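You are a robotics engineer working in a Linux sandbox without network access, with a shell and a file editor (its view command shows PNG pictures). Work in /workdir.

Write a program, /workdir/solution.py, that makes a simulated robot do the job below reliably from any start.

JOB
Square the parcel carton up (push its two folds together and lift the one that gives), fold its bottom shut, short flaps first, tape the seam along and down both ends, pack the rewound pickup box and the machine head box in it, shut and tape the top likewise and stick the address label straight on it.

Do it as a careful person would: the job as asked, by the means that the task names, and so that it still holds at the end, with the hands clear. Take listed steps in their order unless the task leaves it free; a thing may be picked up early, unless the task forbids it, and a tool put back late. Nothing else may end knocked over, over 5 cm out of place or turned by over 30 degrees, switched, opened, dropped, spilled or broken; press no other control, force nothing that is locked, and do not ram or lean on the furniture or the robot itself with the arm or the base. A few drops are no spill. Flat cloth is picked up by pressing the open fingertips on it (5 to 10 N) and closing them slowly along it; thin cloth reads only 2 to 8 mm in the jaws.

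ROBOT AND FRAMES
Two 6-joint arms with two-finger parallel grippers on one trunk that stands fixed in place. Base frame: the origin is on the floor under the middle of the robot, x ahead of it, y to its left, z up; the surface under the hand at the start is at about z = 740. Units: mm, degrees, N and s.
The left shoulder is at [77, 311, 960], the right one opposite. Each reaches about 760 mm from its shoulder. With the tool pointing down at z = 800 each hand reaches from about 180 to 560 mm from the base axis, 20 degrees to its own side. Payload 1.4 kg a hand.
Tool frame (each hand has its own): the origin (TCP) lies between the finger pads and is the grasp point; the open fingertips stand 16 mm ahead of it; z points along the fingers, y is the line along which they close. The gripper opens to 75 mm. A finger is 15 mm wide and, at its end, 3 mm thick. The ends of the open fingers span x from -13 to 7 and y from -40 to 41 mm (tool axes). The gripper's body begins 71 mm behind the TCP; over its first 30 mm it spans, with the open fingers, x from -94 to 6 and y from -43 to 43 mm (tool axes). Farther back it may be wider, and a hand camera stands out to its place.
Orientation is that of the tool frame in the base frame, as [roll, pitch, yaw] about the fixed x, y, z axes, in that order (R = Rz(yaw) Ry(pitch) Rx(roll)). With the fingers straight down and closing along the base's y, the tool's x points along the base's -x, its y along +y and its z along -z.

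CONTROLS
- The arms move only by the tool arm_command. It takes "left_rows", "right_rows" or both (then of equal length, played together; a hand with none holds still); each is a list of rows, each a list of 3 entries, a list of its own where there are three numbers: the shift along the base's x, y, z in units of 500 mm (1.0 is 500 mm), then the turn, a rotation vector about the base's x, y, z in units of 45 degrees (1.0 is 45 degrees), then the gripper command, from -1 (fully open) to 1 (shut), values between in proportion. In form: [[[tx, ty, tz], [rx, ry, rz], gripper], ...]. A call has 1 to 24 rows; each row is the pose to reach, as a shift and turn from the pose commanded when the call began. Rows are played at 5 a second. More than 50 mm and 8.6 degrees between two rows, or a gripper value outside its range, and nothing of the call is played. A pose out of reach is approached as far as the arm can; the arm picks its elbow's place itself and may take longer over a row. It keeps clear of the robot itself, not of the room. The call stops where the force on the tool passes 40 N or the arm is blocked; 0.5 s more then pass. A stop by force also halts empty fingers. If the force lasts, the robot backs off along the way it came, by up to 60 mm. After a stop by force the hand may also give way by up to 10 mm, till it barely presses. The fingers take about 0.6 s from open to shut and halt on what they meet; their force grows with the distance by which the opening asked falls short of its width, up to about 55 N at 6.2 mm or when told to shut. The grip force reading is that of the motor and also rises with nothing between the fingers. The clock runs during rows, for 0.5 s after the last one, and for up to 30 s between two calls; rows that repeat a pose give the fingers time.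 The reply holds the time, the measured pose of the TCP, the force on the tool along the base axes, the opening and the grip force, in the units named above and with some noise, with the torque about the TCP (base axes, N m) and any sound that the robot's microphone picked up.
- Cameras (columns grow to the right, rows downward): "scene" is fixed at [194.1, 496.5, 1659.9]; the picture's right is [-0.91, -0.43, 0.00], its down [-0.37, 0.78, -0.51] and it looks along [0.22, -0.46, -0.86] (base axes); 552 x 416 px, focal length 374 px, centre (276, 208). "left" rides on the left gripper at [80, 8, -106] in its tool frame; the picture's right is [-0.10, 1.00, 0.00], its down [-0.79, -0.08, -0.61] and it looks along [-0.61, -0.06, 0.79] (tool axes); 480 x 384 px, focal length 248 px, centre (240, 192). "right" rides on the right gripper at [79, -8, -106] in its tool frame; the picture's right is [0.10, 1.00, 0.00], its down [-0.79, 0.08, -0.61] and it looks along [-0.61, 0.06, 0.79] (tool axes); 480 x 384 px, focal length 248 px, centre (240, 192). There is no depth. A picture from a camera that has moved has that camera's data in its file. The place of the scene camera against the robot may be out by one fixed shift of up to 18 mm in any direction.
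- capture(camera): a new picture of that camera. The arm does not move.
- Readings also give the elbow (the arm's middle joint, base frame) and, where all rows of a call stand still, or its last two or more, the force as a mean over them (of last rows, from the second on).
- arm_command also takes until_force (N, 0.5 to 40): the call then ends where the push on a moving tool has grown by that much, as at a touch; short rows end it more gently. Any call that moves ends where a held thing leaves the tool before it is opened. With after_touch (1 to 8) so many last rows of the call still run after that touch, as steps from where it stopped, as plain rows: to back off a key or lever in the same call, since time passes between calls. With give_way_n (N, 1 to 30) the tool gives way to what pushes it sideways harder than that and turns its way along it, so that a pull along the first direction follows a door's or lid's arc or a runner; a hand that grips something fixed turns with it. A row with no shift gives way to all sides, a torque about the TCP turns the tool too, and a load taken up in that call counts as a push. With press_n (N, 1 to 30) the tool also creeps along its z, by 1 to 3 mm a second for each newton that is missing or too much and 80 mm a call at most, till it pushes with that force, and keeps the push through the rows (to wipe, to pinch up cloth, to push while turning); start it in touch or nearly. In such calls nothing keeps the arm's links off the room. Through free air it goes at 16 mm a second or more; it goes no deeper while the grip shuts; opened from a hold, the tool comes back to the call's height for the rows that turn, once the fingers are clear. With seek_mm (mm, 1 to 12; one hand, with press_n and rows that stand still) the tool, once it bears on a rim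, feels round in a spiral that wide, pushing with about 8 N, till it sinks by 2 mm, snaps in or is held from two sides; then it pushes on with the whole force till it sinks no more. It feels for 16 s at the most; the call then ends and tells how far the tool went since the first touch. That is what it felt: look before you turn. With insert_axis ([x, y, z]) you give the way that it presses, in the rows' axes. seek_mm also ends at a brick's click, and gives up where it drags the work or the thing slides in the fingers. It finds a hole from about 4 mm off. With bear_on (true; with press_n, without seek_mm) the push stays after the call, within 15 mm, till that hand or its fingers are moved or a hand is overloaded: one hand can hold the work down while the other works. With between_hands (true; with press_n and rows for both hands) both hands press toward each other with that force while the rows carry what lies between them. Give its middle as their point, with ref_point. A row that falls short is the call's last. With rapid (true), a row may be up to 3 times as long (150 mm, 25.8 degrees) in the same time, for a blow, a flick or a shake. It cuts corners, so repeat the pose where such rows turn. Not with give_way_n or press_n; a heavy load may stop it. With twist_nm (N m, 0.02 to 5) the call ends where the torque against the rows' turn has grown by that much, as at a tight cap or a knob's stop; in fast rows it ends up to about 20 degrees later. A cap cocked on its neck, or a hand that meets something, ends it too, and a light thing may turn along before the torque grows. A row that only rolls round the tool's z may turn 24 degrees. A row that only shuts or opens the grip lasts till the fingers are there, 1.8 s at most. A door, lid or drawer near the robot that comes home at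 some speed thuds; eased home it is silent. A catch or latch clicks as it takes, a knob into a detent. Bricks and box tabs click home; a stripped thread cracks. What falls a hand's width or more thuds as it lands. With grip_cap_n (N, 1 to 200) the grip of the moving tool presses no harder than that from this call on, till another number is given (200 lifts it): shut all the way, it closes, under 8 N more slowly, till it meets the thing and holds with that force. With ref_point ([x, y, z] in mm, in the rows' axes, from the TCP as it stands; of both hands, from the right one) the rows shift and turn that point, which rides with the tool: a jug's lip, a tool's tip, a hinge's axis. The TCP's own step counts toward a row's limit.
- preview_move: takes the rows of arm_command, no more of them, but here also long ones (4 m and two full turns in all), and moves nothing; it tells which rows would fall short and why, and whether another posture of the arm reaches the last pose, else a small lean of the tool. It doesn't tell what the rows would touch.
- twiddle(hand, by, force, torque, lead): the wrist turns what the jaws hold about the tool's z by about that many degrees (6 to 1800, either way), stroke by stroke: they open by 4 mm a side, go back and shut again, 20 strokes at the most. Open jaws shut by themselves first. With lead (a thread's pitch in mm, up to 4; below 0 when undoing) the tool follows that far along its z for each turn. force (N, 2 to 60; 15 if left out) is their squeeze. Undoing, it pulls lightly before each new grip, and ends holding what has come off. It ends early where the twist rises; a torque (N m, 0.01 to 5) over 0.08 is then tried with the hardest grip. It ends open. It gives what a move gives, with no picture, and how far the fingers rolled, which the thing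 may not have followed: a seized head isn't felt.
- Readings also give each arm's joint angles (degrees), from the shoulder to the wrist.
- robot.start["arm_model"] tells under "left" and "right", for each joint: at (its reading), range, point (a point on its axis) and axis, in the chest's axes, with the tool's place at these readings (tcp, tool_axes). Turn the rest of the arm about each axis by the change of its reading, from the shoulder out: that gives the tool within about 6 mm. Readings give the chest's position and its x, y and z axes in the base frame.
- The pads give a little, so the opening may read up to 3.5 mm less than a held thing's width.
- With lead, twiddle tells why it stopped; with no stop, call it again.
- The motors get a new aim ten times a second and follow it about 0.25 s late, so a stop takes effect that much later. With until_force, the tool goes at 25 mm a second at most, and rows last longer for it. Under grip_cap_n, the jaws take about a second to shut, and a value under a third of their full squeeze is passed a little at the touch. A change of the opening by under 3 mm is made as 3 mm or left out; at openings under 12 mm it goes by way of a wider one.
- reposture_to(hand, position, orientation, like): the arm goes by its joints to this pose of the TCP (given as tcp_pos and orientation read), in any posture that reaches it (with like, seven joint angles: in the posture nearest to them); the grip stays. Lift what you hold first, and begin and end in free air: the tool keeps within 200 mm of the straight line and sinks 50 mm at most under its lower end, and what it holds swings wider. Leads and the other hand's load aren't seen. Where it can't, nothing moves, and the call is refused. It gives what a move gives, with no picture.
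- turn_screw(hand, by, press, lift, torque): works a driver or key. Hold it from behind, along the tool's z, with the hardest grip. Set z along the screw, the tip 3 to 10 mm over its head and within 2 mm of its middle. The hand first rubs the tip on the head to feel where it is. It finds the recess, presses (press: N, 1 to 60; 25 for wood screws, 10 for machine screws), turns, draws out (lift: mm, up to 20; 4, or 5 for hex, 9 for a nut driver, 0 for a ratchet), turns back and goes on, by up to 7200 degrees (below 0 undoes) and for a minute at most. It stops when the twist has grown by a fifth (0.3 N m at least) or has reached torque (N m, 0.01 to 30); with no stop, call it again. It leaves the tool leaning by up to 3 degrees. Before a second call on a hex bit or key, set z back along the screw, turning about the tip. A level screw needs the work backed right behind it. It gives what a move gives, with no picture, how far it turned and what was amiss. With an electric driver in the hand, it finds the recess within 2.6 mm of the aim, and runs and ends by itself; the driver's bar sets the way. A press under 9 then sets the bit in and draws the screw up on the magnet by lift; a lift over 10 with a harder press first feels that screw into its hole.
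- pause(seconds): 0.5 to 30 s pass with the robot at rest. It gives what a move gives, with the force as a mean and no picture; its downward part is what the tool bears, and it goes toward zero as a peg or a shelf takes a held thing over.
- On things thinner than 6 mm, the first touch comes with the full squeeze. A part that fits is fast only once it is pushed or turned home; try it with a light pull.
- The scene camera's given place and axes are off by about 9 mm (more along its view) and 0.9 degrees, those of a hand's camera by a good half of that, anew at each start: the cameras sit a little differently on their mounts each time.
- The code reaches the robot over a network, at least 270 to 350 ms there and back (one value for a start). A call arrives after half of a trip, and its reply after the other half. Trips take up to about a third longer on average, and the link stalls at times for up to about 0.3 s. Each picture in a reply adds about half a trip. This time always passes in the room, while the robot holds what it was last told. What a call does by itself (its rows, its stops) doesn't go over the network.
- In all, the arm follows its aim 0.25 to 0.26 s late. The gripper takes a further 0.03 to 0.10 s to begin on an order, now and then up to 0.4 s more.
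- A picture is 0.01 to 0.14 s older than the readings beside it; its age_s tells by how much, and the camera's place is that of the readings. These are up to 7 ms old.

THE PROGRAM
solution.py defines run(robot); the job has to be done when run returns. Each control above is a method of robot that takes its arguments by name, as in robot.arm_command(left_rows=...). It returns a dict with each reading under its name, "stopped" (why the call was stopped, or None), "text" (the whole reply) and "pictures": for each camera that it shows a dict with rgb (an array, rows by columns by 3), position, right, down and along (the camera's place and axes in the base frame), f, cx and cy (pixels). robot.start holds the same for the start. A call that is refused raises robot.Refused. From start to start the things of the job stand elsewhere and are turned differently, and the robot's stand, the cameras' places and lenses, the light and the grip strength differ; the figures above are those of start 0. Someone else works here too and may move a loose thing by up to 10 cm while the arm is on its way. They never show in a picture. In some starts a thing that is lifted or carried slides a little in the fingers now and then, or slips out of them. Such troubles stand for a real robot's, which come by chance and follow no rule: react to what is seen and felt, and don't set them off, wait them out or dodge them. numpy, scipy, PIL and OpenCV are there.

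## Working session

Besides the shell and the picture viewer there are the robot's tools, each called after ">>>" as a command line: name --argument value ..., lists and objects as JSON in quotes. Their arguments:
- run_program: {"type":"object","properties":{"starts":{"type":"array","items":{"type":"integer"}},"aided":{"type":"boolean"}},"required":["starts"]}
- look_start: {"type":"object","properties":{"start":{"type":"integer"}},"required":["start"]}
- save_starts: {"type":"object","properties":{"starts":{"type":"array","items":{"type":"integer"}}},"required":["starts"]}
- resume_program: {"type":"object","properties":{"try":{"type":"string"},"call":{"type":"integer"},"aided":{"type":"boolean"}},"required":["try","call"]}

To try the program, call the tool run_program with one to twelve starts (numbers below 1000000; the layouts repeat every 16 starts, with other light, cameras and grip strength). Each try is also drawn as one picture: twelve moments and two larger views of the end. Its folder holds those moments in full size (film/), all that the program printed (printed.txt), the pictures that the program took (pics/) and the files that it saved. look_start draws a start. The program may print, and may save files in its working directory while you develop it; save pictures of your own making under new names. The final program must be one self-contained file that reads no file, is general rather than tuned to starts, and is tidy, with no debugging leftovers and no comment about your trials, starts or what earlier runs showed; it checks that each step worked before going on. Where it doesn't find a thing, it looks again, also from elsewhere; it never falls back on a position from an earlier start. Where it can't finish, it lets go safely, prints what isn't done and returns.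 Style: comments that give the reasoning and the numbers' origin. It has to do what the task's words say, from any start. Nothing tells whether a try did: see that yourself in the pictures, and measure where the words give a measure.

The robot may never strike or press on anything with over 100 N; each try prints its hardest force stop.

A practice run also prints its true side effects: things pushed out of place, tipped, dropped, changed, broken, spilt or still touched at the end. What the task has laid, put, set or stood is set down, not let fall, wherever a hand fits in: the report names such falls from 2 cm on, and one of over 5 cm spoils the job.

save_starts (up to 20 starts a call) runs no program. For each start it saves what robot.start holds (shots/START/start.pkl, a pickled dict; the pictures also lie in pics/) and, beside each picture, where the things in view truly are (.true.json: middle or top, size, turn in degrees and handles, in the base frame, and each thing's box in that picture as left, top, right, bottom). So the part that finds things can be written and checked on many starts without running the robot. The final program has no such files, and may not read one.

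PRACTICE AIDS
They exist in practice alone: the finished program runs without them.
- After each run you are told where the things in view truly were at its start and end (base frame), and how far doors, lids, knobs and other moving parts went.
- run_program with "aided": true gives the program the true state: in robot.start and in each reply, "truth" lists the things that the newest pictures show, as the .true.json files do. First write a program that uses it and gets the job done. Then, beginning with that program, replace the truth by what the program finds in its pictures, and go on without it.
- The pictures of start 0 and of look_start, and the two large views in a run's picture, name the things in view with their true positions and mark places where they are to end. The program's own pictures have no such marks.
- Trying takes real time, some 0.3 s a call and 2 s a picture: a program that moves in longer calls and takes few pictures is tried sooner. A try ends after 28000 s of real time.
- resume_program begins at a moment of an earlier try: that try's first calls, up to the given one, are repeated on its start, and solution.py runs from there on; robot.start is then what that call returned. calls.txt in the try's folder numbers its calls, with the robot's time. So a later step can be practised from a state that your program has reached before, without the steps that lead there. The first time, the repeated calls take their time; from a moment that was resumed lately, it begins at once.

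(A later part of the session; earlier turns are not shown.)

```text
truly, at the start (base frame, mm): rewound pickup box middle [594.0, 130.0, 772.0], turned 28.0 degrees; parcel carton inside top [512.0, -234.0, 818.0], turned -112.0 degrees; machine head box middle [635.0, 50.0, 769.0], turned 28.0 degrees; address label middle [752.0, 162.0, 827.0], turned -62.0 degrees; parcel carton left bottom flap middle [488.0, -186.0, 748.0], turned to 0.0 degrees (shut 90.0, open 0.0); parcel carton front bottom flap middle [471.0, -217.0, 742.0], turned to 0.0 degrees (shut 90.0, open 0.0); parcel carton back bottom flap middle [415.0, -356.0, 751.0], turned to 0.0 degrees (shut 90.0, open 0.0); parcel carton right bottom flap middle [405.0, -390.0, 744.0], turned to -0.0 degrees (shut 90.0, open 0.0); parcel carton left wall middle [567.0, -218.0, 748.0], turned to 2.0 degrees (shut 90.0, open 0.0); parcel carton back wall middle [497.0, -389.0, 751.0], turned to 178.0 degrees (shut 90.0, open 0.0); parcel carton left top flap middle [646.0, -250.0, 748.0], turned to 0.0 degrees (shut 90.0, open 0.0); parcel carton front top flap middle [636.0, -284.0, 742.0], turned to 0.0 degrees (shut 90.0, open 0.0)
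truly, at the end (base frame, mm): parcel carton middle [489.0, -75.0, 792.0], turned -43.0 degrees; address label middle [752.0, 162.0, 827.0], turned -62.0 degrees; red tape gun middle [233.0, 60.0, 1079.0], turned -40.0 degrees; parcel carton left top flap middle [383.0, -81.0, 839.0], turned to 89.8 degrees (shut 90.0, open 0.0); parcel carton left wall middle [355.0, -55.0, 792.0], turned to 90.2 degrees (shut 90.0, open 0.0); parcel carton front top flap middle [463.0, -103.0, 843.0], turned to 90.1 degrees (shut 90.0, open 0.0); parcel carton back top flap middle [410.0, -159.0, 843.0], turned to 90.1 degrees (shut 90.0, open 0.0)
truly, parts that move: parcel carton left bottom flap turns from 90 (shut) to 0 (open) degrees: 0 at the start, 0 to 133.9 on the way, 89.7 at the end; parcel carton front bottom flap turns from 90 (shut) to 0 (open) degrees: 0 at the start, -1.5 to 90.3 on the way, 90 at the end; parcel carton back bottom flap turns from 90 (shut) to 0 (open) degrees: 0 at the start, -17 to 90.3 on the way, 90 at the end; parcel carton right bottom flap turns from 90 (shut) to 0 (open) degrees: -0 at the start, -0.7 to 127.4 on the way, 89.7 at the end; parcel carton left wall turns from 90 (shut) to 0 (open) degrees: 2 at the start, 2 to 135 on the way, 90.2 at the end; parcel carton back wall turns from 90 (shut) to 0 (open) degrees: 178 at the start, 45 to 178 on the way, 89.8 at the end; parcel carton left top flap turns from 90 (shut) to 0 (open) degrees: 0 at the start, 0 to 129.3 on the way, 89.8 at the end; parcel carton front top flap turns from 90 (shut) to 0 (open) degrees: 0 at the start, -24.4 to 90.1 on the way, 90.1 at the end
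failed in regroup2

start 105: the program ran to its end; ended at 1670 s after 807 calls; force stops 1, the hardest at 43 N; side effects: tape gun is still touched; picture: runs/092_start105/film.png
truly, at the start (base frame, mm): parcel carton middle [551.0, -177.0, 742.0], turned -94.0 degrees; rewound pickup box middle [479.0, 205.0, 772.0], turned -15.0 degrees; parcel carton inside top [506.0, -174.0, 818.0], turned -94.0 degrees; machine head box middle [455.0, 118.0, 769.0], turned -15.0 degrees; address label middle [617.0, 121.0, 827.0], turned -105.0 degrees; parcel carton left bottom flap middle [468.0, -136.0, 748.0], turned to 0.0 degrees (shut 90.0, open 0.0); parcel carton front bottom flap middle [462.0, -171.0, 742.0], turned to 0.0 degrees (shut 90.0, open 0.0); parcel carton back bottom flap middle [452.0, -320.0, 751.0], turned to 0.0 degrees (shut 90.0, open 0.0); parcel carton left wall middle [553.0, -141.0, 748.0], turned to 2.0 degrees (shut 90.0, open 0.0); parcel carton back wall middle [541.0, -326.0, 751.0], turned to 178.0 degrees (shut 90.0, open 0.0); parcel carton left top flap middle [638.0, -147.0, 748.0], turned to 0.0 degrees (shut 90.0, open 0.0); parcel carton front top flap middle [639.0, -182.0, 742.0], turned to 0.0 degrees (shut 90.0, open 0.0)
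truly, at the end (base frame, mm): parcel carton middle [490.0, -74.0, 792.0], turned -45.0 degrees; address label middle [617.0, 121.0, 827.0], turned -105.0 degrees; red tape gun middle [255.0, 59.0, 1091.0], turned -44.0 degrees; parcel carton left top flap middle [384.0, -76.0, 839.0], turned to 89.8 degrees (shut 90.0, open 0.0); olive work board middle [552.0, 138.0, 746.0], turned -105.0 degrees; parcel carton left wall middle [357.0, -49.0, 792.0], turned to 89.6 degrees (shut 90.0, open 0.0); parcel carton front top flap middle [463.0, -101.0, 843.0], turned to 90.1 degrees (shut 90.0, open 0.0); label feeder middle [642.0, 114.0, 789.0], turned -105.0 degrees; parcel carton back top flap middle [409.0, -155.0, 843.0], turned to 90.0 degrees (shut 90.0, open 0.0)
truly, parts that move: parcel carton left bottom flap turns from 90 (shut) to 0 (open) degrees: 0 at the start, 0 to 131.5 on the way, 89.7 at the end; parcel carton front bottom flap turns from 90 (shut) to 0 (open) degrees: 0 at the start, -1.5 to 90.3 on the way, 90 at the end; parcel carton back bottom flap turns from 90 (shut) to 0 (open) degrees: 0 at the start, -16.3 to 90.3 on the way, 90 at the end; parcel carton left wall turns from 90 (shut) to 0 (open) degrees: 2 at the start, 2 to 135 on the way, 89.6 at the end; parcel carton back wall turns from 90 (shut) to 0 (open) degrees: 178 at the start, 45 to 178 on the way, 90.4 at the end; parcel carton left top flap turns from 90 (shut) to 0 (open) degrees: 0 at the start, 0 to 131.1 on the way, 89.8 at the end; parcel carton front top flap turns from 90 (shut) to 0 (open) degrees: 0 at the start, -24.7 to 90.3 on the way, 90.1 at the end; parcel carton back top flap turns from 90 (shut) to 0 (open) degrees: 0 at the start, -6.2 to 90.3 on the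 way, 90 at the end
failed in regroup2

start 106: the program ran to its end; ended at 1399 s after 658 calls; force stops 0; side effects: none; picture: runs/092_start106/film.png
truly, at the start (base frame, mm): parcel carton middle [404.0, -71.0, 742.0], turned -86.0 degrees; rewound pickup box middle [610.0, 256.0, 772.0], turned -147.0 degrees; parcel carton inside top [360.0, -75.0, 818.0], turned -86.0 degrees; machine head box middle [561.0, 332.0, 769.0], turned -147.0 degrees; address label middle [456.0, 210.0, 827.0], turned 123.0 degrees; parcel carton left bottom flap middle [317.0, -43.0, 748.0], turned to 0.0 degrees (shut 90.0, open 0.0); parcel carton front bottom flap middle [316.0, -78.0, 742.0], turned to 0.0 degrees (shut 90.0, open 0.0); parcel carton left wall middle [402.0, -36.0, 748.0], turned to 2.0 degrees (shut 90.0, open 0.0); label feeder middle [434.0, 195.0, 789.0], turned 123.0 degrees; parcel carton back bottom flap middle [327.0, -228.0, 751.0], turned to 0.0 degrees (shut 90.0, open 0.0); parcel carton back wall middle [416.0, -221.0, 751.0], turned to 178.0 degrees (shut 90.0, open 0.0); parcel carton right bottom flap middle [334.0, -262.0, 744.0], turned to -0.0 degrees (shut 90.0, open 0.0); parcel carton left top flap middle [486.0, -30.0, 748.0], turned to 0.0 degrees (shut 90.0, open 0.0); parcel carton front top flap middle [493.0, -65.0, 742.0], turned to 0.0 degrees (shut 90.0, open 0.0); parcel carton right wall middle [419.0, -256.0, 744.0], turned to 2.0 degrees (shut 90.0, open 0.0); parcel carton back top flap middle [504.0, -214.0, 751.0], turned to 0.0 degrees (shut 90.0, open 0.0)
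truly, at the end (base frame, mm): parcel carton middle [516.0, -93.0, 792.0], turned -95.0 degrees; address label middle [406.0, -84.0, 845.0], turned 173.0 degrees; label feeder middle [434.0, 195.0, 789.0], turned 123.0 degrees; red tape gun middle [370.0, -521.0, 769.0], turned -3.0 degrees; olive work board middle [512.0, 246.0, 746.0], turned 123.0 degrees; parcel carton left top flap middle [446.0, -13.0, 839.0], turned to 89.9 degrees (shut 90.0, open 0.0); parcel carton left wall middle [449.0, 25.0, 792.0], turned to 89.6 degrees (shut 90.0, open 0.0); parcel carton back top flap middle [401.0, -83.0, 843.0], turned to 90.1 degrees (shut 90.0, open 0.0); parcel carton back wall middle [362.0, -80.0, 792.0], turned to 90.4 degrees (shut 90.0, open 0.0); parcel carton front top flap middle [478.0, -90.0, 843.0], turned to 90.2 degrees (shut 90.0, open 0.0); polishing cloth middle [446.0, -730.0, 758.0], its own corners [[380.0, -666.0, 741.0], [351.0, -746.0, 763.0], [502.0, -726.0, 741.0], [471.0, -624.0, 741.0]], 25% lying open
truly, parts that move: parcel carton left bottom flap turns from 90 (shut) to 0 (open) degrees: 0 at the start, 0 to 133.6 on the way, 89.7 at the end; parcel carton front bottom flap turns from 90 (shut) to 0 (open) degrees: 0 at the start, -1.5 to 90.3 on the way, 90 at the end; parcel carton left wall turns from 90 (shut) to 0 (open) degrees: 2 at the start, 2 to 135 on the way, 89.6 at the end; parcel carton back bottom flap turns from 90 (shut) to 0 (open) degrees: 0 at the start, -16.7 to 90.3 on the way, 90 at the end; parcel carton back wall turns from 90 (shut) to 0 (open) degrees: 178 at the start, 45 to 178 on the way, 90.4 at the end; parcel carton right bottom flap turns from 90 (shut) to 0 (open) degrees: -0 at the start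, -0 to 131.4 on the way, 89.7 at the end; parcel carton left top flap turns from 90 (shut) to 0 (open) degrees: 0 at the start, 0 to 131.9 on the way, 89.9 at the end; parcel carton front top flap turns from 90 (shut) to 0 (open) degrees: 0 at the start, -24.2 to 90.3 on the way, 90.2 at the end
done

start 108: the program ran to its end; ended at 2128 s after 1039 calls; force stops 0; side effects: tape gun is still touched; picture: runs/092_start108/film.png
truly, at the start (base frame, mm): parcel carton middle [388.0, -240.0, 742.0], turned -90.0 degrees; rewound pickup box middle [421.0, -23.0, 772.0], turned 131.0 degrees; parcel carton inside top [343.0, -240.0, 818.0], turned -90.0 degrees; machine head box middle [490.0, 36.0, 769.0], turned 131.0 degrees; address label middle [354.0, 124.0, 827.0], turned 41.0 degrees; label feeder middle [337.0, 143.0, 789.0], turned 41.0 degrees; parcel carton left bottom flap middle [303.0, -205.0, 748.0], turned to 0.0 degrees (shut 90.0, open 0.0); parcel carton front bottom flap middle [299.0, -240.0, 742.0], turned to 0.0 degrees (shut 90.0, open 0.0); parcel carton left wall middle [388.0, -205.0, 748.0], turned to 2.0 degrees (shut 90.0, open 0.0); olive work board middle [398.0, 73.0, 746.0], turned 41.0 degrees; parcel carton back bottom flap middle [299.0, -390.0, 751.0], turned to 0.0 degrees (shut 90.0, open 0.0); parcel carton back wall middle [388.0, -390.0, 751.0], turned to 178.0 degrees (shut 90.0, open 0.0); parcel carton left top flap middle [473.0, -205.0, 748.0], turned to 0.0 degrees (shut 90.0, open 0.0); parcel carton front top flap middle [477.0, -240.0, 742.0], turned to 0.0 degrees (shut 90.0, open 0.0); parcel carton back top flap middle [477.0, -390.0, 751.0], turned to 0.0 degrees (shut 90.0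, open 0.0); red tape gun middle [428.0, -630.0, 769.0], turned 0.0 degrees
truly, at the end (base frame, mm): parcel carton middle [438.0, -222.0, 792.0], turned -60.0 degrees; address label middle [354.0, 124.0, 827.0], turned 41.0 degrees; red tape gun middle [257.0, -48.0, 1100.0], turned -62.0 degrees; label feeder middle [337.0, 144.0, 789.0], turned 41.0 degrees; olive work board middle [398.0, 73.0, 746.0], turned 41.0 degrees; parcel carton left top flap middle [336.0, -197.0, 839.0], turned to 89.9 degrees (shut 90.0, open 0.0); parcel carton left wall middle [316.0, -164.0, 792.0], turned to 89.4 degrees (shut 90.0, open 0.0); parcel carton front top flap middle [405.0, -241.0, 843.0], turned to 90.2 degrees (shut 90.0, open 0.0); parcel carton back top flap middle [339.0, -281.0, 843.0], turned to 90.0 degrees (shut 90.0, open 0.0)
truly, parts that move: parcel carton left bottom flap turns from 90 (shut) to 0 (open) degrees: 0 at the start, 0 to 133.5 on the way, 89.7 at the end; parcel carton front bottom flap turns from 90 (shut) to 0 (open) degrees: 0 at the start, -1.5 to 90.3 on the way, 90 at the end; parcel carton left wall turns from 90 (shut) to 0 (open) degrees: 2 at the start, 2 to 135 on the way, 89.4 at the end; parcel carton back bottom flap turns from 90 (shut) to 0 (open) degrees: 0 at the start, -17.3 to 90.3 on the way, 90 at the end; parcel carton back wall turns from 90 (shut) to 0 (open) degrees: 178 at the start, 45 to 178 on the way, 90.6 at the end; parcel carton left top flap turns from 90 (shut) to 0 (open) degrees: 0 at the start, 0 to 128.5 on the way, 89.9 at the end; parcel carton front top flap turns from 90 (shut) to 0 (open) degrees: 0 at the start, -24.1 to 90.3 on the way, 90.2 at the end; parcel carton back top flap turns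 from 90 (shut) to 0 (open) degrees: 0 at the start, -25.4 to 90.3 on the way, 90 at the end
failed in regroup2

start 109: the program ran to its end; ended at 1345 s after 636 calls; force stops 0; side effects: none; picture: runs/092_start109/film.png
truly, at the start (base frame, mm): parcel carton middle [493.0, -21.0, 742.0], turned -90.0 degrees; rewound pickup box middle [606.0, 382.0, 772.0], turned -90.0 degrees; parcel carton inside top [448.0, -21.0, 818.0], turned -90.0 degrees; machine head box middle [516.0, 382.0, 769.0], turned -90.0 degrees; address label middle [561.0, 227.0, 827.0], turned 180.0 degrees; parcel carton front bottom flap middle [404.0, -21.0, 742.0], turned to 0.0 degrees (shut 90.0, open 0.0); parcel carton left bottom flap middle [408.0, 14.0, 748.0], turned to 0.0 degrees (shut 90.0, open 0.0); parcel carton back bottom flap middle [404.0, -171.0, 751.0], turned to 0.0 degrees (shut 90.0, open 0.0); parcel carton left wall middle [493.0, 14.0, 748.0], turned to 2.0 degrees (shut 90.0, open 0.0); parcel carton back wall middle [493.0, -171.0, 751.0], turned to 178.0 degrees (shut 90.0, open 0.0); parcel carton left top flap middle [578.0, 14.0, 748.0], turned to 0.0 degrees (shut 90.0, open 0.0); parcel carton front top flap middle [582.0, -21.0, 742.0], turned to 0.0 degrees (shut 90.0, open 0.0); parcel carton back top flap middle [581.0, -171.0, 751.0], turned to 0.0 degrees (shut 90.0, open 0.0); label feeder middle [561.0, 201.0, 789.0], turned 180.0 degrees
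truly, at the end (base frame, mm): parcel carton middle [492.0, -72.0, 792.0], turned -46.0 degrees; address label middle [428.0, -79.0, 846.0], turned -134.0 degrees; parcel carton back top flap middle [409.0, -153.0, 843.0], turned to 90.0 degrees (shut 90.0, open 0.0); parcel carton back wall middle [382.0, -179.0, 792.0], turned to 90.6 degrees (shut 90.0, open 0.0); parcel carton right top flap middle [488.0, -179.0, 839.0], turned to 89.8 degrees (shut 90.0, open 0.0); parcel carton right wall middle [514.0, -206.0, 792.0], turned to 89.4 degrees (shut 90.0, open 0.0); label feeder middle [561.0, 201.0, 789.0], turned 180.0 degrees; parcel carton left top flap middle [386.0, -72.0, 839.0], turned to 89.8 degrees (shut 90.0, open 0.0); parcel carton front top flap middle [464.0, -98.0, 843.0], turned to 90.1 degrees (shut 90.0, open 0.0); olive work board middle [561.0, 294.0, 746.0], turned 180.0 degrees; parcel carton left wall middle [359.0, -45.0, 792.0], turned to 89.4 degrees (shut 90.0, open 0.0); red tape gun middle [560.0, -463.0, 769.0], turned -8.0 degrees
truly, parts that move: parcel carton front bottom flap turns from 90 (shut) to 0 (open) degrees: 0 at the start, -1.5 to 90.3 on the way, 90 at the end; parcel carton left bottom flap turns from 90 (shut) to 0 (open) degrees: 0 at the start, 0 to 134 on the way, 89.7 at the end; parcel carton back bottom flap turns from 90 (shut) to 0 (open) degrees: 0 at the start, -16.8 to 90.3 on the way, 90 at the end; parcel carton left wall turns from 90 (shut) to 0 (open) degrees: 2 at the start, 2 to 135 on the way, 89.4 at the end; parcel carton back wall turns from 90 (shut) to 0 (open) degrees: 178 at the start, 45 to 178 on the way, 90.6 at the end; parcel carton left top flap turns from 90 (shut) to 0 (open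) degrees: 0 at the start, 0 to 129.9 on the way, 89.8 at the end; parcel carton front top flap turns from 90 (shut) to 0 (open) degrees: 0 at the start, -24.6 to 90.3 on the way, 90.1 at the end; parcel carton back top flap turns from 90 (shut) to 0 (open) degrees: 0 at the start, -6.1 to 90.3 on the way, 90 at the end
done

start 111: the program ran to its end; ended at 1253 s after 592 calls; force stops 0; side effects: boxed tuners was dropped, not set down; machine head box was let fall 6 cm into its place; picture: runs/092_start111/film.png
truly, at the start (base frame, mm): parcel carton middle [468.0, -90.0, 742.0], turned -68.0 degrees; rewound pickup box middle [516.0, 191.0, 772.0], turned 80.0 degrees; parcel carton inside top [427.0, -107.0, 818.0], turned -68.0 degrees; machine head box middle [604.0, 175.0, 769.0], turned 80.0 degrees; address label middle [588.0, 335.0, 827.0], turned -10.0 degrees; parcel carton left bottom flap middle [376.0, -89.0, 748.0], turned to 0.0 degrees (shut 90.0, open 0.0); parcel carton front bottom flap middle [386.0, -123.0, 742.0], turned to 0.0 degrees (shut 90.0, open 0.0); parcel carton left wall middle [455.0, -57.0, 748.0], turned to 2.0 degrees (shut 90.0, open 0.0); parcel carton back bottom flap middle [442.0, -262.0, 751.0], turned to 0.0 degrees (shut 90.0, open 0.0); parcel carton left top flap middle [533.0, -25.0, 748.0], turned to 0.0 degrees (shut 90.0, open 0.0); parcel carton front top flap middle [550.0, -57.0, 742.0], turned to 0.0 degrees (shut 90.0, open 0.0); parcel carton back wall middle [524.0, -229.0, 751.0], turned to 178.0 degrees (shut 90.0, open 0.0); label feeder middle [593.0, 361.0, 789.0], turned -10.0 degrees; parcel carton back top flap middle [606.0, -195.0, 751.0], turned to 0.0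 degrees (shut 90.0, open 0.0); olive work board middle [576.0, 270.0, 746.0], turned -10.0 degrees
truly, at the end (base frame, mm): parcel carton middle [576.0, -3.0, 792.0], turned -84.0 degrees; rewound pickup box middle [517.0, 195.0, 772.0], turned 78.0 degrees; parcel carton inside top [500.0, -11.0, 748.0], turned -84.0 degrees; machine head box middle [533.0, -27.0, 765.0], turned -84.0 degrees; address label middle [588.0, 335.0, 827.0], turned -10.0 degrees; parcel carton left top flap middle [489.0, 101.0, 878.0], turned to -0.8 degrees (shut 90.0, open 0.0); parcel carton back top flap middle [425.0, -19.0, 882.0], turned to 1.4 degrees (shut 90.0, open 0.0); parcel carton front top flap middle [575.0, -3.0, 881.0], turned to 2.5 degrees (shut 90.0, open 0.0); parcel carton right top flap middle [511.0, -122.0, 877.0], turned to 1.1 degrees (shut 90.0, open 0.0); parcel carton left wall middle [489.0, 100.0, 793.0], turned to 89.6 degrees (shut 90.0, open 0.0); parcel carton back wall middle [424.0, -19.0, 793.0], turned to 90.4 degrees (shut 90.0, open 0.0); parcel carton left bottom flap middle [493.0, 62.0, 746.0], turned to 89.7 degrees (shut 90.0, open 0.0); parcel carton right wall middle [511.0, -122.0, 793.0], turned to 89.6 degrees (shut 90.0, open 0.0); parcel carton back bottom flap middle [461.0, -15.0, 742.0], turned to 89.9 degrees (shut 90.0, open 0.0); parcel carton front bottom flap middle [538.0, -7.0, 742.0], turned to 89.9 degrees (shut 90.0, open 0.0); parcel carton right bottom flap middle [507.0, -84.0, 746.0], turned to 89.7 degrees (shut 90.0, open 0.0)
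truly, parts that move: parcel carton left bottom flap turns from 90 (shut) to 0 (open) degrees: 0 at the start, 0 to 134.1 on the way, 89.7 at the end; parcel carton front bottom flap turns from 90 (shut) to 0 (open) degrees: 0 at the start, -2.3 to 90.3 on the way, 89.9 at the end; parcel carton left wall turns from 90 (shut) to 0 (open) degrees: 2 at the start, 2 to 135 on the way, 89.6 at the end; parcel carton back bottom flap turns from 90 (shut) to 0 (open) degrees: 0 at the start, -29.4 to 90.3 on the way, 89.9 at the end; parcel carton left top flap turns from 90 (shut) to 0 (open) degrees: 0 at the start, -0.8 to 14.3 on the way, -0.8 at the end; parcel carton front top flap turns from 90 (shut) to 0 (open) degrees: 0 at the start, -12.7 to 14.8 on the way, 2.5 at the end; parcel carton back wall turns from 90 (shut) to 0 (open) degrees: 178 at the start, 45 to 178 on the way, 90.4 at the end; parcel carton back top flap turns from 90 (shut) to 0 (open) degrees: 0 at the start, -4.9 to 3.7 on the way, 1.4 at the end
failed in regroup2
```

```bash
cd /workdir; wc -l core.py things.py eyes.py plan.py watch.py job.py aided.py; for s in 96 97 98 100 101 102 104 105 108 111; do echo "#### $s"; grep -E "^(== step|TROUBLE|FAILED|DONE)" runs/092_start$s/log.txt | cut -c1-220 | tail -n 12; done
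```

```text
   441 core.py
    95 things.py
   391 eyes.py
   107 plan.py
   371 watch.py
  1169 job.py
    76 aided.py
  2650 total
#### 96
FAILED pack does not succeed
#### 97
FAILED ile "/workdir/aided.py", line 13, in call
#### 98
FAILED regroup does not succeed
#### 100
FAILED tape does not succeed
#### 101
FAILED pack does not succeed
#### 102
FAILED stand_up does not succeed
#### 104
FAILED tape does not succeed
#### 105
FAILED tape does not succeed
#### 108
FAILED tape does not succeed
#### 111
FAILED stand_up does not succeed
```

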